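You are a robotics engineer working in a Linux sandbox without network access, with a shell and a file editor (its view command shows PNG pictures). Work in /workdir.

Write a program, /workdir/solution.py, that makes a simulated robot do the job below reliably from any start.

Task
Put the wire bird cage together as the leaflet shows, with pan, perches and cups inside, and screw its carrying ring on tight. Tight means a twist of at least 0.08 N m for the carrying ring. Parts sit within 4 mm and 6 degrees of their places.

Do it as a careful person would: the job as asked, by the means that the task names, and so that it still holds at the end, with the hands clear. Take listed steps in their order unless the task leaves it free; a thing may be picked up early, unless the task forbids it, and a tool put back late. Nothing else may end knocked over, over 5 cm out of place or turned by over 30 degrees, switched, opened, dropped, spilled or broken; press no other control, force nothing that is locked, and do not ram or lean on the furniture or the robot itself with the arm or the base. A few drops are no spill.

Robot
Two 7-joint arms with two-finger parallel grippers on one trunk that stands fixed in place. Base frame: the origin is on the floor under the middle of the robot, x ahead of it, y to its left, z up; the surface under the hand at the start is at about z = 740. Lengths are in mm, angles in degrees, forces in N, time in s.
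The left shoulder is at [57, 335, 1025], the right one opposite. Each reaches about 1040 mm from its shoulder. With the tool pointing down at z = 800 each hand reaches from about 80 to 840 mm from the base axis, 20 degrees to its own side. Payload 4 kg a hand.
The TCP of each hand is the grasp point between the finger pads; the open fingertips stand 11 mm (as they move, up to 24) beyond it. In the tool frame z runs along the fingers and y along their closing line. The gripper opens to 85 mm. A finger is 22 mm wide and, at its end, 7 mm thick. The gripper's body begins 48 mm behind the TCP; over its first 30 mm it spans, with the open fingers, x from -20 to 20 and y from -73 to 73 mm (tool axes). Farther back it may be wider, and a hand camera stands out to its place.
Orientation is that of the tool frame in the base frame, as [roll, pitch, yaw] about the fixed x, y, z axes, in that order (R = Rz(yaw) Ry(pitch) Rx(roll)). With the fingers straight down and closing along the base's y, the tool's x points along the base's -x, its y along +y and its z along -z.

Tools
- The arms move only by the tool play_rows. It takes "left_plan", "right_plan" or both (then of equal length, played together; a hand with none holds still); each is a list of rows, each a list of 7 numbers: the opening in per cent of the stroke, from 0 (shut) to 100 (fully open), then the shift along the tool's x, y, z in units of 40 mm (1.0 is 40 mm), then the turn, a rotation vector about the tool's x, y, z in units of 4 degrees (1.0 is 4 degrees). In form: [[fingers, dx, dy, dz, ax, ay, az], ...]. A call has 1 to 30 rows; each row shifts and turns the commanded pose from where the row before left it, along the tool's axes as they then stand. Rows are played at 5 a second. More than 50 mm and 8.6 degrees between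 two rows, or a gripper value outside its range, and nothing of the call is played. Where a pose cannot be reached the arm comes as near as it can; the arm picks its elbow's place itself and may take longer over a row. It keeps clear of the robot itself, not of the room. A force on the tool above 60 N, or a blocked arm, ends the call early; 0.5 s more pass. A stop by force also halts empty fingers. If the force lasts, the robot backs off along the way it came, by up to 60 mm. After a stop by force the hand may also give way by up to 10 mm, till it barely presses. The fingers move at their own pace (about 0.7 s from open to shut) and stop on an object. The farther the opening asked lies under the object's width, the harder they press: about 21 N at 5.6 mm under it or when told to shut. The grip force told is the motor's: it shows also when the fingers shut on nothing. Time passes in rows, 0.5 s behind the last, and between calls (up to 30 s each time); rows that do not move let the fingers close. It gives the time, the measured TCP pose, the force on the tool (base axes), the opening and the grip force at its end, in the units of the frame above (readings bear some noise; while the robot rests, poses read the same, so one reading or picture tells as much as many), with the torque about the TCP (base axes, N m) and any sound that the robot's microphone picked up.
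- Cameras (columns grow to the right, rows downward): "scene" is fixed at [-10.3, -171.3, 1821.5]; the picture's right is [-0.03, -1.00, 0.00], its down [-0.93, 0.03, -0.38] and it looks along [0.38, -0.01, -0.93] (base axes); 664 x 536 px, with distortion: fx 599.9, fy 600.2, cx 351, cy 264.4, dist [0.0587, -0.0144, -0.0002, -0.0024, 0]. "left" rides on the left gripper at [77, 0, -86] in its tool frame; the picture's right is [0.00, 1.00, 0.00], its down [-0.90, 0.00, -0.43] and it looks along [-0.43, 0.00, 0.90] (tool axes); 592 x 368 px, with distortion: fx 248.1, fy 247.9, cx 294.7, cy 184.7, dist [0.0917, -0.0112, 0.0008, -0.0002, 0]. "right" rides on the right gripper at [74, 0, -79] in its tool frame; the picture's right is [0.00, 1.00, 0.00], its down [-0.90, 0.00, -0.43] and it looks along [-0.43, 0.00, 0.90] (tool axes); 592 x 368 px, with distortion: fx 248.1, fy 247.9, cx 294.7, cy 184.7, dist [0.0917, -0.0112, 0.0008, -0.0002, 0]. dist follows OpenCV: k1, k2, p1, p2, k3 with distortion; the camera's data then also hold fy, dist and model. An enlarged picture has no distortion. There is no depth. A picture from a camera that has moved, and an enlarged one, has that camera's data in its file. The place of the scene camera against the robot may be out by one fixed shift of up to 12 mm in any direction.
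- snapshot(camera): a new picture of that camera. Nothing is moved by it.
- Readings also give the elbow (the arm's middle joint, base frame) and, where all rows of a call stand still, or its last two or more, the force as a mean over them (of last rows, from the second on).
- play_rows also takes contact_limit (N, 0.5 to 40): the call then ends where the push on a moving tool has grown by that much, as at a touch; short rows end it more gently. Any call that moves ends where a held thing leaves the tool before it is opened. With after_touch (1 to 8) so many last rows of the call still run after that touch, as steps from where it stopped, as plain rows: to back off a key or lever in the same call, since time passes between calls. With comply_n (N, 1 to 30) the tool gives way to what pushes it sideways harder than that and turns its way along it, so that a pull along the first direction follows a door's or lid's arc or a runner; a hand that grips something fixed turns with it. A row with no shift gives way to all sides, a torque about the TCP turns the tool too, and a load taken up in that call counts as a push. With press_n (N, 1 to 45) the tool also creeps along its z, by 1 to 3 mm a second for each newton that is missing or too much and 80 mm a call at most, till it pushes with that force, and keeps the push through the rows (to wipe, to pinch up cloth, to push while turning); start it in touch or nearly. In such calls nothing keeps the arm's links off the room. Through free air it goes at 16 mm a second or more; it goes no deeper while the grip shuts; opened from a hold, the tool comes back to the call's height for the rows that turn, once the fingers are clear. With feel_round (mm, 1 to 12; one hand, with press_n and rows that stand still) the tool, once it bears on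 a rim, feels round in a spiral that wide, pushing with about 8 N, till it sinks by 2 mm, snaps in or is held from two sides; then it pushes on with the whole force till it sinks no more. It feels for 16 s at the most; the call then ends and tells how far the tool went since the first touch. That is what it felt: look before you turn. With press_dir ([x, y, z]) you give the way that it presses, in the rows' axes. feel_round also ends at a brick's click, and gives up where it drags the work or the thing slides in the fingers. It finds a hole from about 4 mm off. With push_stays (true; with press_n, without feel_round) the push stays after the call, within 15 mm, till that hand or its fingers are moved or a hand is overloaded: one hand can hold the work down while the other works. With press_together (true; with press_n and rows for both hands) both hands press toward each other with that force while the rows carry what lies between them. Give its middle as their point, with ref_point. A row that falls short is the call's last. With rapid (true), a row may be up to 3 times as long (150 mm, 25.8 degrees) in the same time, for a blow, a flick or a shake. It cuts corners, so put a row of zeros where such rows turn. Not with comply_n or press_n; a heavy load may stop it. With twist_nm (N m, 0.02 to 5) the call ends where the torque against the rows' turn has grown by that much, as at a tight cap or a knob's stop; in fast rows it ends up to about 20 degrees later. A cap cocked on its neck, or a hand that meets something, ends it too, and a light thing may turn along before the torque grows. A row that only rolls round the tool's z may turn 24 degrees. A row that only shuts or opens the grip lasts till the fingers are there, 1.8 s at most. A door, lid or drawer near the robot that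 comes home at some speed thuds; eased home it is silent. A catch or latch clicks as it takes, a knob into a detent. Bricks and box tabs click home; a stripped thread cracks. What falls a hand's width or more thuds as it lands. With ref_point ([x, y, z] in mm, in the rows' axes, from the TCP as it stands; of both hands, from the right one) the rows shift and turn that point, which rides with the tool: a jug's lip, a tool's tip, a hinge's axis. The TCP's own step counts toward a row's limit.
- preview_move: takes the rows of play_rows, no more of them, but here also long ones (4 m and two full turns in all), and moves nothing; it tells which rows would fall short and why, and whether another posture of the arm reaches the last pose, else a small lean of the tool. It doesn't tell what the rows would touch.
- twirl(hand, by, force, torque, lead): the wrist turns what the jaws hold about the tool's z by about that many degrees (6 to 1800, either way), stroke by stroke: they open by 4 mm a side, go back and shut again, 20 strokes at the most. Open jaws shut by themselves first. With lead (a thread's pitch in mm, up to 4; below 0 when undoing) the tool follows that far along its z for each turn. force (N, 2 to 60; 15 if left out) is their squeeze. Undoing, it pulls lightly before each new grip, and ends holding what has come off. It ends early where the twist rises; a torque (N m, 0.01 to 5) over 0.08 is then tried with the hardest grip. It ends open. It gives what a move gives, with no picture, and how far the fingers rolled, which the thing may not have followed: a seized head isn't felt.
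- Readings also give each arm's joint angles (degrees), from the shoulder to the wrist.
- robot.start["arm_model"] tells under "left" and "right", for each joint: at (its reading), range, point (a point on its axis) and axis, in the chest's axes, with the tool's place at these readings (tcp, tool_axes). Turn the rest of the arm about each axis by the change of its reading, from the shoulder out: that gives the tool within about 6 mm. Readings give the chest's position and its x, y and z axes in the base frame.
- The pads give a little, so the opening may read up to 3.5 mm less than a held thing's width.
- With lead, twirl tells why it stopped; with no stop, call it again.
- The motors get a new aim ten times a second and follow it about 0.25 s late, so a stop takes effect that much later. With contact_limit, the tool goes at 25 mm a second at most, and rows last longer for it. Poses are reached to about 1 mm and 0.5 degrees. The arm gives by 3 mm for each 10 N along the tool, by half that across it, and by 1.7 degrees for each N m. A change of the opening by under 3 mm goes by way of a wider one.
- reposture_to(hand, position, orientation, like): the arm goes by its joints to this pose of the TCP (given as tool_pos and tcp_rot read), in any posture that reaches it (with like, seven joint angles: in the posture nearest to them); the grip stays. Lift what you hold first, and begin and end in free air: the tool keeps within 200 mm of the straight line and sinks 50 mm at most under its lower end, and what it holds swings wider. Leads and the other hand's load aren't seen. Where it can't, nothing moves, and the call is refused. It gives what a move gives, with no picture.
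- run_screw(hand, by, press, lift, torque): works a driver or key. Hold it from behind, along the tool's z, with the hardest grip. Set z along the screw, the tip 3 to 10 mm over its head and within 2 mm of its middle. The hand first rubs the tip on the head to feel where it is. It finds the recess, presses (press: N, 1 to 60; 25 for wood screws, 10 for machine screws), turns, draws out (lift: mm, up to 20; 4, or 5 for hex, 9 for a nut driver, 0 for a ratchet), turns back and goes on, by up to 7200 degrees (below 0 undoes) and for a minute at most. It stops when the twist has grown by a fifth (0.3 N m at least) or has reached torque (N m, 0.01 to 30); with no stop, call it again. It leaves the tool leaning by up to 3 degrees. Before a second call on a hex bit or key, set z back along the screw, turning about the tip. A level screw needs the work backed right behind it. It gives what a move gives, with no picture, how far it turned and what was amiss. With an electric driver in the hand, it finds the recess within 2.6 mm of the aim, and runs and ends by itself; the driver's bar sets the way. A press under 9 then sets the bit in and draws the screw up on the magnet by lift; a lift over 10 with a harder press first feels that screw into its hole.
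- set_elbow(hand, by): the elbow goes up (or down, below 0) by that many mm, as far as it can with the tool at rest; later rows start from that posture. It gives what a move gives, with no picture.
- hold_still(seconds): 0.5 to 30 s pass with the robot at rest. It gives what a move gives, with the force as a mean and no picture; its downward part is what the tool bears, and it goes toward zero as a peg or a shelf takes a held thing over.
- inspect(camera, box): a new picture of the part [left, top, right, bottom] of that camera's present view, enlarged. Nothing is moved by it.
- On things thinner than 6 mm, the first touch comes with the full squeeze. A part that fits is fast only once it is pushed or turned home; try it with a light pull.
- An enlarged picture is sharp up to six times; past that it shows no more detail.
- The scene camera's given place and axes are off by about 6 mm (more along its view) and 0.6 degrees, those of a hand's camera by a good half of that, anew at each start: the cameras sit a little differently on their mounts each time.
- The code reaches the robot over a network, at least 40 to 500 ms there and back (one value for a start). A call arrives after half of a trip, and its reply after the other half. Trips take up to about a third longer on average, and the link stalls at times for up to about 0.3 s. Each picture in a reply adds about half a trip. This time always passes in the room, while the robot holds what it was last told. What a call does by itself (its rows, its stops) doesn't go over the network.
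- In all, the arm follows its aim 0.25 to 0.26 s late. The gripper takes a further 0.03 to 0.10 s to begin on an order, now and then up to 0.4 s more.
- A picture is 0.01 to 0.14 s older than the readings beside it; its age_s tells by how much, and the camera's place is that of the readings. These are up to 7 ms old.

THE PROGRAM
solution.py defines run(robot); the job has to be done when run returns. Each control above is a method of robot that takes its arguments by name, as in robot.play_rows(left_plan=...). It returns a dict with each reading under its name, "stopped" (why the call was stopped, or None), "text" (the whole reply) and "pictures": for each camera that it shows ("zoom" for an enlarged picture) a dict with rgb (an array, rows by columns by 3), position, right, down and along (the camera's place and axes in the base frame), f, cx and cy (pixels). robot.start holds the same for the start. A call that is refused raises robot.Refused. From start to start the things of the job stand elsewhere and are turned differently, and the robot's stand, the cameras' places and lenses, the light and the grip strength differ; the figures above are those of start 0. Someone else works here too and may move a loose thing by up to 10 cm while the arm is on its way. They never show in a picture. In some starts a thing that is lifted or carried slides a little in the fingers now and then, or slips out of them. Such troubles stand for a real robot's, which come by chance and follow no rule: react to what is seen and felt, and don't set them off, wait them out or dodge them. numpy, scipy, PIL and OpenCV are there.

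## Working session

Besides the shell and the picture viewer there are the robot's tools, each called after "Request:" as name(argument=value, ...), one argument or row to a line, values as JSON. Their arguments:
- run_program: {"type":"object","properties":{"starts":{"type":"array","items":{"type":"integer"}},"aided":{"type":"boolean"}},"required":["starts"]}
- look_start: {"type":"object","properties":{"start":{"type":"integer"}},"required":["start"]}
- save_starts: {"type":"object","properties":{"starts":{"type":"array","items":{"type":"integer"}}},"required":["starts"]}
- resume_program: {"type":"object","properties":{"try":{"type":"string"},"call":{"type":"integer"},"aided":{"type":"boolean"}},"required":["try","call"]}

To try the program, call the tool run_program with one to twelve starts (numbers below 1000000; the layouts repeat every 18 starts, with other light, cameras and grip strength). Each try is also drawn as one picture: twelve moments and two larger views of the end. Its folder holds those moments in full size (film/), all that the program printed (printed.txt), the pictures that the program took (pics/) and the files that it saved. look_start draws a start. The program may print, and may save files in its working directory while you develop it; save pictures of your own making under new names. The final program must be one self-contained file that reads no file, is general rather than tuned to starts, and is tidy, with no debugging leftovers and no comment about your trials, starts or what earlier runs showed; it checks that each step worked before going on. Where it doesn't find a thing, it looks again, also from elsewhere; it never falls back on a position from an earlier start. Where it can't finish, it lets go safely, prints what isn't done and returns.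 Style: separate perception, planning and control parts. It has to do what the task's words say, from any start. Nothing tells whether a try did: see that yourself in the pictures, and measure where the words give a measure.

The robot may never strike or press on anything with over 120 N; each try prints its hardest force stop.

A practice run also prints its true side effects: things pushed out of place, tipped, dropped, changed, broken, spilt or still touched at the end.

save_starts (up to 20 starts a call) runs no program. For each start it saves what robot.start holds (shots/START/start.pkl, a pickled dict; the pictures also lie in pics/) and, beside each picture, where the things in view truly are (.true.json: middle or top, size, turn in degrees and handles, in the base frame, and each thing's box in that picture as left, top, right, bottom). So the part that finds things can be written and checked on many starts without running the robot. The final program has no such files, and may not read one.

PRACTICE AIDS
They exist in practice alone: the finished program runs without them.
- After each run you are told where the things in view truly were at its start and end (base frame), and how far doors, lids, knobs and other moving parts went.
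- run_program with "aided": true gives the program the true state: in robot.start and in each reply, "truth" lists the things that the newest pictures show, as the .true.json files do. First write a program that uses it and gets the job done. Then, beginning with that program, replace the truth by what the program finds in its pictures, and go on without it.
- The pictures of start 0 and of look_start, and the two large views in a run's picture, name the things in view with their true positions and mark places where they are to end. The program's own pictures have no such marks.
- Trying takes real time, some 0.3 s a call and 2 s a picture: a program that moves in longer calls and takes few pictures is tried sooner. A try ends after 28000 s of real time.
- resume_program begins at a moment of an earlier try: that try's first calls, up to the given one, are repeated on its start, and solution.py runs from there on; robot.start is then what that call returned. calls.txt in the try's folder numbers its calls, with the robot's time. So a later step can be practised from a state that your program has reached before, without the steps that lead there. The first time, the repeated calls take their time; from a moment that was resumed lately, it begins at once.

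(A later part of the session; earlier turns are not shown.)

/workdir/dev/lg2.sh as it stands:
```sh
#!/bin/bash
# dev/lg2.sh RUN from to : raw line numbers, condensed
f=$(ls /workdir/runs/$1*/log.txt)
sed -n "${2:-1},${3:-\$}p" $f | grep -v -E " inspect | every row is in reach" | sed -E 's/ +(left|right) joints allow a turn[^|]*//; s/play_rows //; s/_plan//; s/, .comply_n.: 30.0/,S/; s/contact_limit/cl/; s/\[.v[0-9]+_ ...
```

```bash
cd /workdir; J=1 W=230 dev/lg2.sh 033_start89 137 330
```

```text
>> set_in cpu 49
64 120.9 {right: 16}  r [509.3, -187.5, 948.3] [179.8, 0.4, 92.2] F[0.0, -0.3, -1.2] gap 3.4 J[-4, 31, -34, 89, 19, 66, 58]
66 126.3 {left: 16}  l [409.1, -96.5, 930.0] [179.5, 29.7, 156.0] F[-0.3, -0.8, 0.2] gap 85.2 J[30, 34, -46, 104, 66, 48, 92]
  fit 45 PAN q=0.85 n=131 [ 567.34 -167.44  915.  ] yaw 91.63 lean 2.08 moved [-1.59  1.4  -3.8   2.35  0.08 -0.52] c67l
  fit 46 BASE q=0.13 n=600 [ 568.86 -164.82  740.25] yaw 94.02 lean 0.30 moved [ 0.48 -0.15 -1.5   0.04 -0.32  1.72] c67l
  fit 47 BASE q=0.20 n=600 [ 577.04 -158.33  741.7 ] yaw 91.92 lean 0.47 moved [ 6.64 -8.59 -0.08  0.1   0.22 -0.38] c67l
!! Setback: the base is not where it was.
>> recover cpu 53
68 128.6 {left: 5,S}  l [409.1, -96.8, 980.6] [179.6, 29.9, 156.0] F[0.4, -0.5, 0.2] gap 85.2 J[27, 30, -50, 99, 59, 52, 101]
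>> find base cpu 53
70 131.0 {left: 6}  l [409.8, -167.9, 982.8] [179.3, 14.7, 179.2] F[-0.8, -0.2, 0.7] gap 85.2 J[42, 46, -45, 63, 45, 81, 98]
73 141.8 {left: 30}  l [478.7, 37.9, 983.4] [176.2, -10.3, -26.8] F[1.2, -0.5, 1.0] gap 85.2 J[19, 25, -20, 90, 8, 56, -14]
74 146.0 {left: 17}  l [549.8, -9.7, 984.3] [179.4, 14.5, 95.2] F[-0.5, 0.3, -0.8] gap 85.2 J[31, 35, 5, 70, -16, 67, -117]
  fit 48 BASE q=0.10 n=1200 [ 568.26 -162.2   740.99] yaw 92.32 lean 0.18 moved [ 3.12  0.34 -0.75  0.37 -0.36  0.02] c71l
>> search base    cpu 58
>> examine base  cpu 60
77 150.3 {left: 5}  l [590.1, -3.5, 1062.5] [179.5, 14.6, 107.0] F[0.6, 0.2, 0.2] gap 85.2 J[31, 37, 9, 53, -16, 80, -130]
80 159.1 {left: 30}  l [486.1, 8.8, 1063.0] [-166.7, 0.5, -116.9] F[-0.7, 0.2, -0.2] gap 85.2 J[17, 25, -35, 77, 21, 70, 64]
81 163.0 {left: 17}  l [483.9, -103.0, 1067.3] [179.2, 14.9, 166.8] F[-11.2, 32.5, 9.4] gap 81.0 J[30, 40, -47, 58, 41, 84, 125]
!! Setback: the left hand ended 20 mm and 1 degrees short: None.
>> recover cpu 62
82 164.1 {left: 7,S}  l [484.1, -102.6, 1071.3] [179.0, 14.6, 166.7] F[-10.6, 31.2, 6.0] gap 80.0 J[30, 40, -47, 57, 40, 86, 125]  left hand out of reach, approached as far as the arm can: row 2 (row 2: the arm would meet the robo
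>> find base cpu 62
83  preview_move {left: 6}   left hand would fall short: row 2, 3, 4, 5 (row 2: the arm would meet the other arm; short by 15.0 mm and 0.0 degrees; another posture of the arm reaches the last pose)
85 166.8 {left: 7}  l [327.0, -134.6, 1088.7] [179.9, 15.0, 168.0] F[0.2, -0.1, 1.4] gap 85.3 J[41, 31, -48, 68, 37, 85, 107]
!! Setback: the left hand ended 19 mm and 0 degrees short: None.
>> recover cpu 63
>> put_down  cpu 63
87 169.6 {right: 10}  r [368.1, -455.5, 828.1] [179.9, 0.5, 90.7] F[-0.2, 0.5, -1.6] gap 3.4 J[-45, 28, -30, 125, 26, 33, 86]
  fit 49 PAN q=1.00 n=122 [ 425.95 -436.82  790.37] yaw 90.86 lean 4.28 moved [-0.45  0.54 -4.12  1.75  1.1   0.67] c88r
89 170.8 {right: 2,S}  r [368.2, -453.5, 815.1] [177.7, -0.5, 89.5] F[0.2, 0.4, -0.5] gap 3.4 J[-45, 29, -29, 127, 27, 28, 85]
90 172.9 {right: 7,S, cl: 2.5}  r [369.6, -453.5, 783.9] [177.7, -0.5, 89.5] F[-0.2, -0.5, -0.3] gap 3.4 J[-40, 33, -23, 128, 31, 22, 81] STOP r7 touch
91 174.3 {right: 4, press_n: 2.5}  r [369.9, -453.5, 783.9] [177.6, -0.5, 89.5] F[0.1, 0.4, -0.6] gap 3.4 J[-40, 33, -23, 128, 31, 22, 81]
92 175.5 {right: 1}  r [369.6, -453.6, 782.7] [177.6, -0.5, 89.5] F[-0.1, -0.4, -0.2] gap 28.1 J[-40, 33, -23, 129, 32, 21, 81]
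93 177.1 {right: 5,S}  r [367.2, -454.7, 843.1] [177.6, -0.5, 89.5] F[-0.1, -1.0, -0.1] gap 28.1 J[-49, 25, -33, 126, 23, 33, 89]
>> find base cpu 63
95 183.7 {left: 27}  l [479.2, 499.9, 1141.8] [179.8, -0.1, 0.1] F[0.4, 0.4, 0.2] gap 85.3 J[-22, 19, 1, 65, 0, 95, 22]
97 187.1 {right: 13}  r [486.6, -74.4, 1006.3] [-179.8, 6.5, 132.0] F[-0.4, 0.2, -1.0] gap 85.0 J[9, 34, -45, 78, 30, 80, 77]
100 194.1 {right: 29}  r [606.7, -283.4, 1005.8] [-179.6, 6.7, -71.8] F[0.1, 0.1, -0.7] gap 85.0 J[2, 36, 2, 64, -8, 82, -71]
  fit 50 BASE q=0.12 n=1200 [ 567.33 -161.9   740.44] yaw 91.28 lean 0.45 moved [ 3.47  1.27 -1.29 -0.04  0.09 -1.02] c98r
>> search base    cpu 65
>> examine base  cpu 66
103 199.1 {right: 9}  r [583.9, -269.0, 1085.6] [-179.8, 6.7, -119.9] F[0.3, -0.1, 0.0] gap 85.0 J[10, 27, 13, 64, -12, 86, -119]
106 206.5 {right: 30}  r [541.9, -138.3, 1085.7] [174.8, 2.5, 103.6] F[-0.3, -0.5, 0.4] gap 85.0 J[4, 29, -35, 66, 21, 86, 68]
107 208.8 {right: 8}  r [531.3, -108.6, 1085.7] [-180.0, 6.5, 156.2] F[0.3, 0.3, -0.5] gap 85.0 J[4, 32, -46, 65, 28, 89, 111]
  fit 51 BASE q=0.93 n=1200 [ 646.88 -159.42  741.34] yaw 92.37 lean 0.07 moved [-0.37  1.41  2.58 -0.05  0.05  0.82] c104r
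  fit 52 BASE q=0.93 n=1200 [ 646.87 -159.43  741.37] yaw 92.38 lean 0.07 moved [-0.67 -1.18  2.61 -0.05  0.05 -0.26] c104r
  fit 53 BASE q=0.92 n=1200 [ 646.83 -159.42  741.45] yaw 92.38 lean 0.06 moved [-8.65 -2.76 -4.7  -0.04  0.04  6.07] c104r
  fit 54 BASE q=0.17 n=1200 [ 662.07 -175.41  748.69] yaw 54.27 lean 0.23 moved [-1.14 -0.88  0.61 -0.13 -0.19 -2.24] c104r
  fit 55 BASE q=0.27 n=1200 [ 666.53 -147.52  739.8 ] yaw 153.25 lean 0.14 moved [ 0.64  3.4  -1.5   0.01  0.14 -3.6 ] c104r
>> choose  cpu 70
## plan pan right grip 0 cost 0.82 from [ 429.6  -435.41  751.69] yaw 89.62 lean 1.78 to [ 0.  0. 14.] yaw 0.00 lean 0.00
>> pick cpu 71
110 219.2 {right: 30}  r [385.6, -388.1, 862.4] [179.2, 0.0, -68.7] F[-0.1, 0.3, 0.1] gap 28.0 J[-6, 20, 5, 123, -2, 38, -56]
111 220.6 {right: 4}  r [372.9, -416.2, 842.1] [178.1, -0.4, -90.1] F[-0.1, -0.7, -0.2] gap 28.0 J[-6, 22, 11, 124, -6, 35, -69]
  fit 56 PAN q=0.99 n=184 [ 429.14 -434.99  751.39] yaw 89.47 lean 1.64 moved [ 0.42  0.45 -0.32 -0.11 -0.16 -0.15] c112r
113 222.2 {right: 4,S}  r [370.9, -414.2, 809.9] [178.5, 0.0, -90.6] F[0.3, 0.1, 0.3] gap 28.0 J[-8, 27, 10, 127, -8, 28, -67]
114 223.9 {right: 5,S, cl: 4}  r [370.8, -414.0, 782.5] [178.6, 0.0, -90.6] F[-0.3, 0.8, 1.0] gap 28.0 J[-9, 31, 8, 128, -10, 23, -65]
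115 225.1 {right: 1}  r [371.0, -414.0, 782.6] [178.7, 0.0, -90.6] F[-0.1, 0.6, 0.6] gap 3.1 J[-9, 31, 8, 128, -10, 23, -65]
116 226.7 {right: 5,S}  r [371.2, -414.3, 827.9] [178.5, 0.0, -90.6] F[-0.1, -0.8, -0.8] gap 3.1 J[-7, 24, 11, 126, -8, 32, -67]
>> set_in cpu 71
118 232.0 {right: 15}  r [585.9, -141.5, 950.2] [-179.4, 0.2, -87.7] F[-0.1, 0.1, -1.9] gap 3.1 J[24, 38, 8, 71, -6, 71, -103]
120 239.4 {left: 29}  l [454.7, -78.5, 952.9] [179.6, 29.5, 155.9] F[0.0, 0.1, -0.3] gap 85.3 J[31, 29, -34, 100, 53, 41, 110]
  fit 57 PAN q=0.89 n=158 [ 649.72 -160.99  915.62] yaw 92.68 lean 1.31 moved [-1.56 -3.9  -5.37  1.53 -0.52  0.33] c121l
  fit 58 BASE q=0.77 n=600 [ 646.8  -158.83  741.58] yaw 92.37 lean 0.06 moved [ 0.6   0.04  0.22 -0.01 -0.04 -0.  ] c121l
122 240.9 {right: 2,S}  r [581.8, -138.4, 938.2] [-178.0, -0.2, -88.2] F[0.1, -0.7, -1.7] gap 3.1 J[26, 37, 9, 74, -5, 67, -105]
123 246.2 {right: 23,S, cl: 3}  r [581.8, -139.8, 829.8] [-178.0, -0.2, -88.3] F[1.0, -0.6, -1.0] gap 3.1 J[25, 44, 9, 83, -7, 52, -104] STOP r20 touch
127 255.0 {left: 30}  l [531.0, -5.2, 938.0] [161.5, -20.7, -9.6] F[0.6, 0.2, -0.2] gap 85.3 J[24, 28, -8, 99, -14, 29, -7]
128 259.0 {left: 17}  l [588.6, 5.7, 929.4] [179.6, 29.5, 107.8] F[0.1, 0.1, 0.3] gap 85.3 J[30, 36, 15, 87, -45, 48, -98]
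  fit 59 PAN q=0.23 n=570 [ 648.71 -158.03  801.31] yaw 92.12 lean 0.96 moved [ 1.34 -2.29  4.88 -0.4   0.79 -0.06] c124l
  fit 60 PAN q=0.38 n=566 [ 646.6  -161.56  803.53] yaw 92.04 lean 1.02 moved [-2.1  -0.06  7.1  -0.61  0.68 -0.14] c124l
  fit 61 PAN q=0.99 n=592 [ 644.02 -153.26  790.38] yaw 91.34 lean 19.77 moved [ 1.19  2.4  -2.19 -0.43 -7.76 -1.27] c124l
  fit 62 PAN q=0.13 n=513 [ 646.1  -161.68  803.73] yaw 91.71 lean 13.86 moved [ 1.    0.28  2.55 -0.18  1.87 -0.05] c124l
  fit 63 PAN q=0.22 n=569 [ 646.87 -156.85  790.76] yaw 92.63 lean 8.17 moved [ 2.61 -0.28  0.32 -0.94 -8.08  0.35] c124l
  fit 64 PAN q=0.99 n=591 [ 643.98 -153.22  790.42] yaw 91.32 lean 19.77 moved [ 2.51  2.62  3.69 -0.43 -7.75 -1.29] c124l
  fit 65 PAN q=0.12 n=472 [ 646.76 -165.81  798.44] yaw 92.44 lean 18.69 moved [-3.19 -0.05  2.38  0.76  6.7   0.61] c124l
  fit 66 BASE q=0.99 n=1613 [ 646.92 -158.21  741.25] yaw 92.13 lean 0.15 moved [ 0.61 -0.14 -0.33  0.07 -0.16 -0.25] c124l
131 267.5 {right: 5,S}  r [584.7, -131.8, 803.8] [-178.4, -18.0, -87.1] F[-0.8, -1.7, 4.0] gap 3.1 J[16, 56, -29, 72, 43, 71, -142]
132 269.2 {right: 2,S}  r [584.7, -132.4, 802.9] [-178.5, -18.4, -87.1] F[-1.0, -3.0, 6.4] gap 3.1 J[9, 61, -45, 72, 56, 79, -148]  right hand out of reach, approached as far as the arm can: row 2 (row 2: the arm would meet the ro
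133 270.9 {right: 1,S}  r [584.5, -132.5, 802.4] [-178.5, -19.1, -87.1] F[-2.0, -3.9, 7.8] gap 3.1 J[4, 71, -66, 71, 73, 92, -155]  right hand out of reach, approached as far as the arm can: row 1 (row 1: the arm would meet the ro
134 271.7 {right: 1,S}  r [584.2, -133.3, 801.2] [-178.5, -18.8, -87.1] F[-0.3, -3.2, 9.0] gap 3.1 J[3, 71, -66, 71, 73, 92, -155]
135 272.5 {right: 1,S}  r [584.1, -133.3, 801.1] [-178.6, -18.8, -87.1] F[-0.3, -2.9, 9.4] gap 3.1 J[3, 71, -66, 71, 73, 92, -155]  right hand out of reach, approached as far as the arm can: row 1 (row 1: the arm would meet the ro
136 273.3 {right: 1,S}  r [584.4, -133.2, 800.9] [-178.4, -19.0, -87.1] F[-1.1, -2.7, 9.3] gap 3.1 J[3, 71, -67, 71, 74, 92, -155]  right hand out of reach, approached as far as the arm can: row 1 (row 1: the arm would meet the ro
137 274.0 {right: 1,S}  r [583.9, -132.4, 800.6] [-178.8, -18.2, -86.8] F[-0.1, -0.1, 0.3] gap 3.1 J[3, 72, -68, 72, 74, 92, -155] STOP r1 the arm was blocked (arm near the other arm); the commanded pose is now the measured one ri
138 275.0 {right: 2,S}  r [584.2, -133.0, 801.6] [-178.5, -18.9, -86.9] F[-2.5, 1.4, 0.6] gap 3.4 J[3, 71, -68, 71, 74, 93, -155]| stops so far: 1
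>> lower cpu 81
139 275.9 {right: 3,S, cl: 3}  r [585.1, -133.2, 800.3] [-178.2, -18.5, -86.7] F[0.3, 0.2, -1.8] gap 3.1 J[3, 71, -67, 72, 74, 92, -155] STOP r2 touch
## felt at [ 1.3  -1.41 12.76 -0.31 -1.32  0.67]
140 281.0 {right: 3, press_n: 4, feel_round: 3}  r [586.0, -131.0, 788.5] [-176.4, -17.8, -88.0] F[0.2, 1.4, -1.1] gap 3.1 J[3, 71, -66, 74, 75, 89, -158] STOP r3 it sank and bears again, or is held from two sides; the commanded p
141 282.8 {right: 6, press_n: 4}  r [586.5, -130.7, 786.3] [-176.3, -17.8, -88.1] F[1.0, -0.5, 3.3] gap 3.1 J[3, 71, -66, 74, 75, 89, -158]| stops so far: 1
## landed [ 3.22 -3.53  0.4  -2.13 -2.02 -0.12] [ 1.  -0.5  3.3]
142 283.6 {right: 1,S}  r [586.4, -130.7, 786.3] [-176.3, -17.8, -88.1] F[-0.1, -0.6, 0.8] gap 3.1 J[3, 71, -66, 74, 75, 89, -158]| stops so far: 1
143 284.9 {right: 1}  r [586.4, -130.9, 786.2] [-176.4, -17.8, -88.1] F[0.5, -0.2, 0.3] gap 7.9 J[3, 71, -66, 74, 75, 88, -158]| stops so far: 1
144 287.4 {right: 10,S}  r [586.4, -130.0, 958.0] [-176.3, -17.8, -88.1] F[-0.2, 0.0, 0.6] gap 7.9 J[5, 57, -67, 63, 63, 101, -146]| stops so far: 1
>> check cpu 81
  fit 67 BASE q=0.24 n=600 [ 650.46 -158.23  740.56] yaw 91.94 lean 0.22 moved [-0.15 -3.54 -0.69  0.13 -0.01 -0.19] c145l
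  fit 68 BASE q=0.38 n=600 [ 640.94 -150.8   741.64] yaw 87.16 lean 0.30 moved [ 7.63  5.7   0.37  0.07 -0.14 -4.97] c145l
!! Setback: the base is not where it was.
>> recover cpu 82
146 289.9 {left: 5,S}  l [588.3, 5.1, 979.2] [179.6, 29.5, 107.8] F[-0.2, -0.3, 0.1] gap 85.3 J[31, 33, 17, 83, -42, 54, -104]| stops so far: 1
147 290.9 {right: 1}  r [586.5, -130.1, 957.6] [-176.4, -17.8, -88.1] F[0.7, -0.1, -0.3] gap 28.1 J[5, 57, -67, 63, 63, 101, -146]| stops so far: 1
>> find base cpu 82
149 293.8 {right: 9}  r [565.7, -251.0, 1006.4] [-179.7, 6.6, -132.1] F[0.1, -0.8, 0.1] gap 84.6 J[-28, 40, -65, 80, 35, 76, -168]| stops so far: 1
150 295.3 set_elbow {hand: right, by: 37.83843555861358}  r [565.7, -250.5, 1006.2] [-179.7, 6.5, -132.0] F[0.4, -0.3, 0.1] gap 84.6 J[-20, 32, -45, 80, 20, 71, -157]  stops so far: 1
153 299.9 {left: 17}  l [481.8, 501.4, 1142.3] [179.9, -0.2, 0.0] F[0.9, 0.4, -0.9] gap 85.3 J[-14, 20, 14, 65, -5, 96, 26]| stops so far: 1
155 306.8 {right: 30}  r [564.6, -91.9, 1003.9] [176.0, 3.9, 94.4] F[-0.2, -1.1, 0.0] gap 84.6 J[-2, 56, -82, 65, 62, 99, 32]| stops so far: 1
156 308.6 {right: 6}  r [565.1, -66.2, 1004.5] [-179.6, 6.9, 131.8] F[0.5, -0.5, 0.8] gap 84.6 J[4, 57, -82, 60, 64, 102, 69]| stops so far: 1
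157 310.8 set_elbow {hand: right, by: 85.37855592524784}  r [564.8, -66.1, 1005.0] [-179.7, 6.9, 131.7] F[-0.5, -0.3, -0.1] gap 84.6 J[13, 42, -40, 61, 32, 86, 84]  stops so far: 1
  fit 69 BASE q=0.28 n=1200 [ 642.49 -153.1   742.05] yaw 93.28 lean 0.14 moved [5.27 4.23 0.78 0.01 0.01 1.15] c151r
>> search base    cpu 84
>> examine base  cpu 85
160 315.2 {right: 5}  r [530.2, -69.9, 1085.7] [-179.9, 6.6, 143.9] F[1.1, 0.0, -1.1] gap 84.6 J[12, 36, -44, 58, 30, 93, 96]| stops so far: 1
163 322.5 {right: 30}  r [585.0, -241.5, 1085.2] [-176.7, 4.6, -79.3] F[-0.6, -0.7, 0.1] gap 84.6 J[9, 28, 4, 62, -7, 87, -85]| stops so far: 1
164 324.1 {right: 5}  r [593.9, -264.8, 1084.8] [-179.8, 6.4, -108.1] F[-0.2, 0.4, 0.0] gap 84.6 J[9, 30, 10, 60, -11, 88, -108]| stops so far: 1
  fit 70 BASE q=0.85 n=1200 [ 631.75 -143.31  741.1 ] yaw 83.10 lean 0.19 moved [ 0.88 -0.23  2.35 -0.18  0.05  0.32] c161r
  fit 71 BASE q=0.85 n=1200 [ 631.75 -143.3   741.11] yaw 83.10 lean 0.19 moved [ 0.28 -0.33  2.36 -0.19  0.04  0.39] c161r
  fit 72 BASE q=0.29 n=1200 [ 629.19 -144.91  752.27] yaw 153.23 lean 0.16 moved [ 1.48 -1.56 -2.47  0.16  0.02  0.72] c161r
  fit 73 BASE q=0.32 n=1200 [ 654.36 -169.58  752.79] yaw 173.85 lean 0.06 moved [ 5.31 -2.85  0.71  0.   -0.06  2.29] c161r
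  fit 74 BASE q=0.37 n=1200 [ 628.72 -139.07  739.23] yaw 12.12 lean 0.06 moved [ 2.13  4.68 -0.05 -0.05  0.03 -0.66] c161r
>> check cpu 90
  fit 75 BASE q=0.00 n=0 [ 631.75 -143.3   741.11] yaw 83.10 lean 0.19 moved [0. 0. 0. 0. 0. 0.] c166l
  fit 76 BASE q=0.00 n=0 [ 631.75 -143.3   741.11] yaw 83.10 lean 0.19 moved [0. 0. 0. 0. 0. 0.] c166l
!! Setback: the base is not where it was.
>> recover cpu 90
>> find base cpu 90
168 330.0 {right: 5}  r [593.2, -258.4, 1006.6] [-179.8, 6.4, -108.2] F[-0.3, -0.4, -0.8] gap 84.6 J[9, 31, 8, 72, -10, 75, -108]| stops so far: 1
171 337.3 {right: 30}  r [551.0, -64.0, 1004.9] [178.4, 5.9, 117.9] F[0.6, 0.1, 0.2] gap 84.6 J[13, 40, -39, 64, 30, 84, 69]| stops so far: 1
172 338.5 {right: 3}  r [549.5, -51.1, 1004.5] [-179.6, 6.8, 131.5] F[-0.7, -0.1, 0.1] gap 84.6 J[14, 42, -41, 62, 33, 86, 81]| stops so far: 1
  fit 77 BASE q=0.85 n=1200 [ 631.64 -143.57  741.35] yaw 83.06 lean 0.15 moved [-0.28  0.08  0.25  0.05  0.02 -0.03] c169r
>> examine base  cpu 91
175 341.6 {right: 6}  r [515.8, -91.5, 1088.2] [-179.6, 6.8, 155.6] F[-0.3, 0.0, -0.4] gap 84.6 J[5, 33, -50, 65, 31, 91, 106]| stops so far: 1
178 348.9 {right: 30}  r [558.3, -222.2, 1086.1] [-174.7, 2.4, -68.1] F[-0.4, -0.8, 0.8] gap 84.6 J[7, 24, -5, 69, -1, 82, -79]| stops so far: 1
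179 351.3 {right: 8}  r [567.4, -252.8, 1087.8] [179.8, 6.5, -120.3] F[0.1, 0.1, 0.2] gap 84.6 J[9, 25, 7, 67, -8, 85, -123]| stops so far: 1
  fit 78 BASE q=0.85 n=1200 [ 631.19 -143.01  741.77] yaw 83.10 lean 0.10 moved [ 0.5   0.51  0.42  0.03 -0.06  0.03] c176r
  fit 79 BASE q=0.85 n=1200 [ 631.18 -142.99  741.8 ] yaw 83.11 lean 0.08 moved [-0.15  0.16  3.05 -0.08 -0.01  0.17] c176r
  fit 80 BASE q=0.27 n=1200 [ 645.18 -160.49  755.21] yaw 163.76 lean 0.20 moved [-2.16  4.17  0.93  0.19 -0.05  2.07] c176r
  fit 81 BASE q=0.24 n=1200 [ 622.01 -128.33  742.75] yaw 150.75 lean 0.12 moved [ 1.9  -3.69  0.02  0.11 -0.06  3.64] c176r
  fit 82 BASE q=0.17 n=1200 [ 586.19 -121.42  756.48] yaw 158.10 lean 0.14 moved [-1.38  1.3   1.1  -0.11 -0.08 -0.13] c176r
>> check cpu 96
  fit 83 BASE q=0.00 n=0 [ 631.19 -143.01  741.77] yaw 83.10 lean 0.10 moved [-0.  0.  0.  0.  0.  0.] c181l
  fit 84 BASE q=0.00 n=0 [ 631.19 -143.01  741.77] yaw 83.10 lean 0.10 moved [-0.  0.  0.  0.  0.  0.] c181l
!! Setback: the base is not where it was.
```

```bash
cd /workdir; for r in runs/033_start* runs/028_start*; do echo "$r $(grep -h '^## landed\|^## check pan\|^## felt' $r/log.txt | awk '{print} /check pan/{exit}' | tr -s ' ' | tr '\n' ' ' | cut -c1-230)"; done; echo; J=1 W=200 dev/lg2.sh 033_start88 | awk '/plan pan/{f=1} f{print} /DONE/{if(f)exit}'
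```

```text
runs/033_start82 ## landed [ 0.04 0.74 0.72 -0.1 -0.07 0.11] [-0.9 0.5 2.7] ## check pan 0.96 [ 0.07 -0.49 0.64 0.47 -0.04 0.16] 
runs/033_start83 ## landed [-1.43 0.19 -0. -0.55 -0.02 0.13] [-2.3 0.2 5.7] ## check pan 0.98 [-1.45 -0.78 0.29 0.2 -0.06 -0.2 ] 
runs/033_start84 ## landed [ 0.19 -0.24 1.15 -0.14 0.25 -0.3 ] [ 0.4 -0.3 0.6] ## check pan 0.91 [-0.01 -2.88 -0.16 0.26 -0.01 0.03] 
runs/033_start85 ## landed [ 0.04 -0.58 0.87 0.16 -0.11 -0.08] [-0.4 0.2 5.8] ## check pan 0.95 [ 0.64 -1.66 -0.09 -0.24 0.36 -0.3 ] 
runs/033_start86 ## landed [-0.2 0.93 0.56 0.2 -0.2 0.03] [-1.1 1. 2.3] ## check pan 0.97 [-0.51 -0.23 -0.41 -0.4 0.01 0.41] 
runs/033_start87 ## landed [-0.36 0.22 0.19 0.03 0.04 0.14] [-0.7 -1. 3.6] ## check pan 0.98 [-0.54 -2.07 -0.27 -0.29 -0.14 -0.03] 
runs/033_start88 ## landed [ 0.1 0.32 0.81 -0.3 -0.58 0.03] [-0.7 0.6 2.3] ## check pan 0.98 [-3.22 1.21 0.46 0.13 -0.03 -1.42] 
runs/033_start89 ## felt at [ 1.3 -1.41 12.76 -0.31 -1.32 0.67] ## landed [ 3.22 -3.53 0.4 -2.13 -2.02 -0.12] [ 1. -0.5 3.3] 
runs/033_start91 ## landed [ 0.17 -0.03 -0.24 -0.1 0.22 0.23] [-0.4 0. 1. ] ## check pan 1.0 [-0.46 -0.36 -0.04 0.21 0.1 -0.08] 
runs/033_start92 ## landed [-0.5 0.13 -1.25 0.64 -0.13 -0.18] [0.3 0.7 3.8] ## check pan 0.99 [-0.45 -1.75 -0.78 0.17 -0.06 -0.49] 
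runs/033_start97 ## landed [-0.25 0.15 -0.48 -0.13 -0.16 0.07] [-0.6 0.3 1.5] ## check pan 0.97 [1.22 1.24 0.06 0.03 0.15 0.09] 
runs/033_start98 ## landed [-0.96 -0.43 0.83 0.06 0.24 -0.23] [ 0.4 -1.3 3.4] ## check pan 0.88 [-0.49 -0.09 -0.12 -0. -0.46 -0.11] 
runs/028_start72 ## landed [-0.65 0.1 -0.31 0.08 -0.12 -0.24] [-0.2 -2. 2.2] ## check pan 0.94 [-1.04 -0.85 0.16 -0.26 -0.15 -0.33] 
runs/028_start74 ## landed [-0.34 0.58 1.72 0.03 -0.31 -0.01] [-0.6 -0.6 3.6] ## check pan 0.93 [-1.09 0.46 0.17 0.16 -0.18 -0.35] 
runs/028_start75 ## landed [-0.16 0.06 1.17 -0.04 0.01 -0.09] [-0.1 0.6 5.8] ## check pan 0.97 [ 0.06 1.2 0.06 -0.01 0.06 -0.04] 
runs/028_start76 ## landed [ 0.3 0.5 -0.51 -0.05 0. -0.06] [-0.2 -1.8 5.4] ## check pan 1.0 [-0.25 -0.6 0.17 0.34 0.13 -0.47] 
runs/028_start77 ## landed [-0.01 -0.55 -0.28 -0.48 -0.25 -0.13] [-0.9 0.2 5.7] ## check pan 0.97 [-0.49 -1.21 0.18 0.16 0.35 0.37] 
runs/028_start78 ## landed [-0.68 0.37 -0.54 -0.1 -0.08 -0.04] [-0.5 -0.6 2.4] ## check pan 0.9 [-0.43 -1.31 0.16 -0.09 -0.38 0.06] 
runs/028_start79 ## landed [ 0.58 0.56 1.41 -0.15 -0.14 -0.02] [-0.2 0.5 3.8] ## check pan 1.0 [0.56 0.81 0.07 0.16 0.06 0.09] 
runs/028_start81 ## landed [ 0.38 0.47 -1.69 0.17 -0.25 0.06] [-1.1 0.4 3.2] ## check pan 0.96 [-1.58 -1.34 1.06 0.42 0.23 0.26] 

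## plan pan right grip 1 cost 2.27 from [ 326.4  -378.25  748.72] yaw 2.46 lean 0.37 to [ 0.  0. 14.] yaw 180.00 lean 0.00
>> pick cpu 42
56 96.5 {right: 14}  r [349.3, -436.9, 838.4] [179.8, -0.2, -177.4] F[-1.3, 0.4, -0.1] gap 27.9 J[-58, 31, -51, 127, 39, 39, 162]
  fit 44 PAN q=0.99 n=188 [ 329.58 -378.1   750.43] yaw -177.37 lean 0.14 moved [-3.17 -0.02  1.72  0.28  0.14  0.17] c57r
58 98.4 {right: 4,S}  r [351.7, -436.8, 807.5] [179.8, -0.2, -177.6] F[0.1, 0.1, -0.7] gap 27.9 J[-53, 34, -45, 129, 45, 34, 156]
59 100.2 {right: 5,S, cl: 4}  r [352.4, -437.4, 779.4] [179.8, -0.3, -177.5] F[-0.3, -0.1, -0.5] gap 27.9 J[-49, 38, -39, 130, 51, 29, 151]
60 101.5 {right: 1}  r [352.5, -437.3, 779.7] [179.8, -0.2, -177.6] F[-0.4, -0.3, 0.5] gap 2.9 J[-49, 38, -39, 130, 51, 29, 151]
61 103.2 {right: 5,S}  r [352.7, -437.4, 825.4] [179.9, -0.2, -177.6] F[-0.1, -1.1, -0.9] gap 2.9 J[-56, 32, -49, 128, 42, 38, 160]
>> set_in cpu 42
63 111.2 {right: 30}  r [463.5, -248.5, 951.1] [179.9, 0.0, 3.1] F[0.9, 0.3, -0.8] gap 2.9 J[-10, 22, -29, 100, 12, 60, -20]
64 114.5 {right: 13}  r [520.9, -151.2, 947.9] [-179.8, -0.2, -89.9] F[0.9, 0.7, -2.0] gap 2.9 J[17, 30, -7, 85, 4, 65, -115]
66 119.5 {left: 17}  l [551.9, -17.0, 929.0] [179.4, 29.7, 59.5] F[1.0, 0.1, 0.7] gap 85.3 J[6, 52, -34, 62, -4, 72, -87]
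  fit 45 PAN q=0.92 n=143 [ 464.55 -176.06  918.29] yaw -88.70 lean 1.49 moved [4.21 3.59 0.08 1.06 0.02 0.97] c67l
  fit 46 BASE q=0.88 n=600 [ 462.18 -169.8   742.08] yaw 90.43 lean 0.21 moved [ 1.06 -1.2   0.86  0.1  -0.02 -0.  ] c67l
68 121.3 {right: 2,S}  r [518.8, -145.0, 933.3] [178.8, -0.3, -90.7] F[-0.2, 0.2, -0.8] gap 2.9 J[17, 32, -7, 85, 4, 65, -116]
69 127.5 {right: 23,S, cl: 3}  r [518.5, -146.3, 797.6] [178.8, -0.3, -90.7] F[-0.3, -0.6, -0.4] gap 2.9 J[19, 43, -5, 94, 4, 45, -116]
73 135.7 {left: 30}  l [450.3, -4.4, 930.4] [-152.8, -6.2, -163.3] F[-0.2, 0.0, 0.8] gap 85.3 J[-18, 58, -86, 102, 58, 53, 81]
74 139.0 {left: 13}  l [408.8, 0.8, 930.7] [179.5, 29.8, 107.5] F[0.2, 0.6, 0.8] gap 85.3 J[-18, 63, -98, 116, 78, 59, 149]
75 141.2 set_elbow {hand: left, by: 190.69636989567175}  l [408.8, 0.2, 930.0] [179.5, 29.8, 107.6] F[0.7, 0.5, -0.3] gap 85.3 J[-16, 38, -72, 116, 49, 29, 171]  left hand out of reach, approached as 
  fit 47 PAN q=0.94 n=442 [ 456.35 -170.19  767.15] yaw -89.35 lean 1.58 moved [-0.12 -4.75 -1.9   0.91 -1.02  0.16] c70l
  fit 48 BASE q=0.91 n=1487 [ 460.43 -169.59  740.92] yaw 90.24 lean 0.20 moved [ 0.22  1.75 -1.16  0.2  -0.36 -0.19] c70l
78 144.5 {right: 2,S}  r [523.2, -146.8, 798.0] [177.4, 0.9, -91.1] F[-0.1, -1.3, -1.2] gap 2.9 J[17, 44, -6, 92, 3, 47, -114]
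79 145.4 {right: 1,S}  r [523.4, -147.0, 796.3] [177.4, 0.9, -91.1] F[-0.2, -1.0, -0.5] gap 2.9 J[17, 44, -6, 92, 3, 46, -114]
>> lower cpu 46
80 146.5 {right: 2,S, cl: 3}  r [523.6, -146.9, 785.8] [177.4, 0.5, -91.1] F[-0.5, 0.0, 0.9] gap 2.9 J[17, 45, -5, 92, 3, 45, -114]
81 148.4 {right: 6, press_n: 4}  r [523.7, -146.7, 784.6] [177.4, 0.5, -91.1] F[-0.7, 0.6, 2.3] gap 3.1 J[17, 45, -5, 92, 3, 45, -114]
## landed [ 0.1   0.32  0.81 -0.3  -0.58  0.03] [-0.7  0.6  2.3]
82 149.3 {right: 1,S}  r [523.7, -146.8, 784.7] [177.4, 0.6, -91.1] F[-0.4, -0.1, -0.2] gap 2.7 J[17, 45, -5, 92, 3, 45, -114]
83 150.7 {right: 1}  r [523.0, -146.9, 785.0] [177.7, 1.0, -91.1] F[0.0, 0.6, 0.4] gap 8.1 J[17, 45, -6, 93, 3, 44, -114]
84 153.4 {right: 10,S}  r [523.0, -148.7, 957.6] [177.7, 1.0, -91.1] F[0.4, -0.5, -0.4] gap 8.1 J[17, 31, -5, 81, 1, 69, -113]
>> check cpu 46
  fit 49 BASE q=0.88 n=600 [ 460.47 -169.17  741.22] yaw 90.39 lean 0.11 moved [ 0.43 -0.04  0.29  0.01  0.12  0.15] c85l
  fit 50 PAN q=0.98 n=117 [ 461.68 -165.95  755.68] yaw -91.03 lean 0.07 moved [-3.22  1.21  0.46  0.13 -0.03 -1.42] c85l
## check pan 0.98 [-3.22  1.21  0.46  0.13 -0.03 -1.42]
87 156.6 {right: 6}  r [432.0, -264.6, 1001.9] [-179.8, 7.0, -108.3] F[0.4, 0.1, 0.6] gap 85.0 J[4, 10, 0, 104, -7, 63, -110]
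91 160.8 {right: 12}  r [539.8, -227.2, 1002.3] [-179.3, 6.9, -35.9] F[0.4, 1.1, -0.5] gap 85.0 J[1, 31, -12, 74, 1, 80, -48]
  fit 51 BASE q=0.89 n=1200 [ 461.55 -170.44  741.92] yaw 90.49 lean 0.22 moved [-1.28 -1.07  0.7  -0.29  0.01  0.1 ] c89r
  fit 52 PAN q=0.97 n=437 [ 462.14 -167.95  755.06] yaw -90.86 lean 0.21 moved [-2.5   0.66 -0.86 -0.3  -0.26 -1.35] c88r
## check pan 0.97 [-2.5   0.66 -0.86 -0.3  -0.26 -1.35]
## DONE call 93 t 160.8 real 419
```

```bash
cd /workdir; grep -n '^!!\|^>>\|^## ' runs/033_start91/log.txt | grep -v thing | cut -c1-170 | sed -n '1,60p'; grep -n '^!!\|^>>\|^## ' runs/033_start98/log.txt | grep -B8 -A12 '!!' | cut -c1-170 | head -70
```

```text
1:>> calibrate cpu 1
4:## calibrated True
5:>> calibrate cpu 1
8:## calibrated True
9:>> survey cpu 1
31:>> take_stock cpu 13
72:>> search cup    cpu 27
73:>> examine cup  cpu 29
85:>> search cup    cpu 31
86:>> examine cup  cpu 34
98:>> search carrying ring    cpu 36
99:>> examine carrying ring  cpu 39
126:>> choose  cpu 41
127:## plan pan right grip 1 cost 1.15 from [ 375.65 -386.43  748.94] yaw 90.06 lean 0.29 to [ 0.  0. 14.] yaw 0.00 lean 0.00
128:>> pick cpu 41
137:>> set_in cpu 42
148:!! Setback: the pan has slipped out of the fingers.
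149:>> recover cpu 43
152:>> recover cpu 43
156:>> find pan cpu 43
164:>> examine pan  cpu 45
176:>> choose  cpu 47
177:## plan pan right grip 0 cost 1.18 from [ 531.04 -151.57  754.63] yaw 6.66 lean 0.32 to [ 0.  0. 14.] yaw 180.00 lean 0.00
178:>> pick cpu 47
187:>> set_in cpu 47
190:!! Setback: the right hand cannot make room.
191:>> recover cpu 68
193:>> set_in cpu 68
214:>> lower cpu 72
217:## landed [ 0.17 -0.03 -0.24 -0.1   0.22  0.23] [-0.4  0.   1. ]
221:>> check cpu 72
225:## check pan 1.0 [-0.46 -0.36 -0.04  0.21  0.1  -0.08]
226:## DONE call 118 t 216.1 real 532
227:>> choose  cpu 72
228:## plan long wall left grip 2 cost 0.80 from [525.38 215.06 750.48] yaw -95.28 lean 4.30 to [ 0. 70. 14.] yaw 180.00 lean 0.00
229:>> pick cpu 73
239:>> set_in cpu 73
258:>> lower cpu 80
263:## landed [-1.19  0.99  0.29  0.03  0.17 -0.04] [-1.1 -0.5  3.4]
267:>> check cpu 80
271:## check long wall 0.94 [-0.34  0.41 -0.19  0.19 -0.16 -0.15]
272:## DONE call 148 t 267.5 real 639
273:>> choose  cpu 81
274:## plan long wall left grip 7 cost 2.10 from [595.91 209.55 752.31] yaw -95.33 lean 3.90 to [  0. -70.  14.] yaw 0.00 lean 0.00
275:>> pick cpu 81
285:>> set_in cpu 81
308:>> lower cpu 92
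313:## landed [ 0.1  -0.07  0.54 -0.47 -0.24 -0.11] [ 2.7 -2.   3. ]
317:>> check cpu 92
321:## check long wall 0.9 [-0.11 -0.28  0.51 -0.07  0.12  0.14]
322:## DONE call 182 t 324.1 real 764
323:>> choose  cpu 93
324:## plan door wall right grip 1 cost 0.60 from [356.03 231.48 750.85] yaw -95.35 lean 4.28 to [-100.    0.   14.] yaw -90.00 lean 0.00
325:>> pick cpu 94
336:>> set_in cpu 94
359:>> lower cpu 102
364:## landed [-0.38  0.14  0.2   0.11  0.03  0.09] [-1.3 -0.2  3. ]
368:>> check cpu 102
372:## check door wall 0.84 [-0.33 -0.2  -0.45 -0.19  0.33  0.14]
373:## DONE call 217 t 386.8 real 879
379:>> pick cpu 92
392:>> set_in cpu 94
400:>> lower cpu 95
403:## landed [ 0.17 -0.1   0.58  0.2   0.05 -0.18] [-1.3  0.1  3.6]
407:>> check cpu 95
412:## check perch 0.89 [-0.18  1.07 -0.76  0.75  0.17 -0.  ]
413:## DONE call 242 t 418.3 real 951
414:>> choose  cpu 96
415:!! Setback: the perch lies where no hand can take it to its place.
416:>> recover cpu 96
417:>> find perch cpu 96
428:>> examine perch  cpu 97
440:>> choose  cpu 100
441:!! Setback: the perch lies where no hand can take it to its place.
442:>> recover cpu 101
443:>> find perch cpu 101
451:>> examine perch  cpu 102
463:>> choose  cpu 105
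464:!! Setback: the perch lies where no hand can take it to its place.
465:>> recover cpu 105
466:>> find perch cpu 105
474:>> examine perch  cpu 106
486:>> choose  cpu 109
487:!! Setback: the perch lies where no hand can take it to its place.
488:>> recover cpu 109
489:>> find perch cpu 109
497:>> examine perch  cpu 110
509:>> choose  cpu 113
510:## plan perch right grip 0 cost 2.66 from [357.41   1.31 766.33] yaw 97.33 lean 90.24 to [ 40.   0. 105.] yaw 0.00 lean 90.00
511:>> pick cpu 113
524:>> set_in cpu 115
532:>> lower cpu 117
535:## landed [ 0.27 -0.38  0.75 -0.04  0.35 -0.4 ] [ 0.9 -0.2  3.5]
539:>> check cpu 117
544:## check perch 0.92 [ 0.11 -0.95  0.81 -0.11  0.32 -0.01]
545:## DONE call 316 t 525.5 real 1130
```

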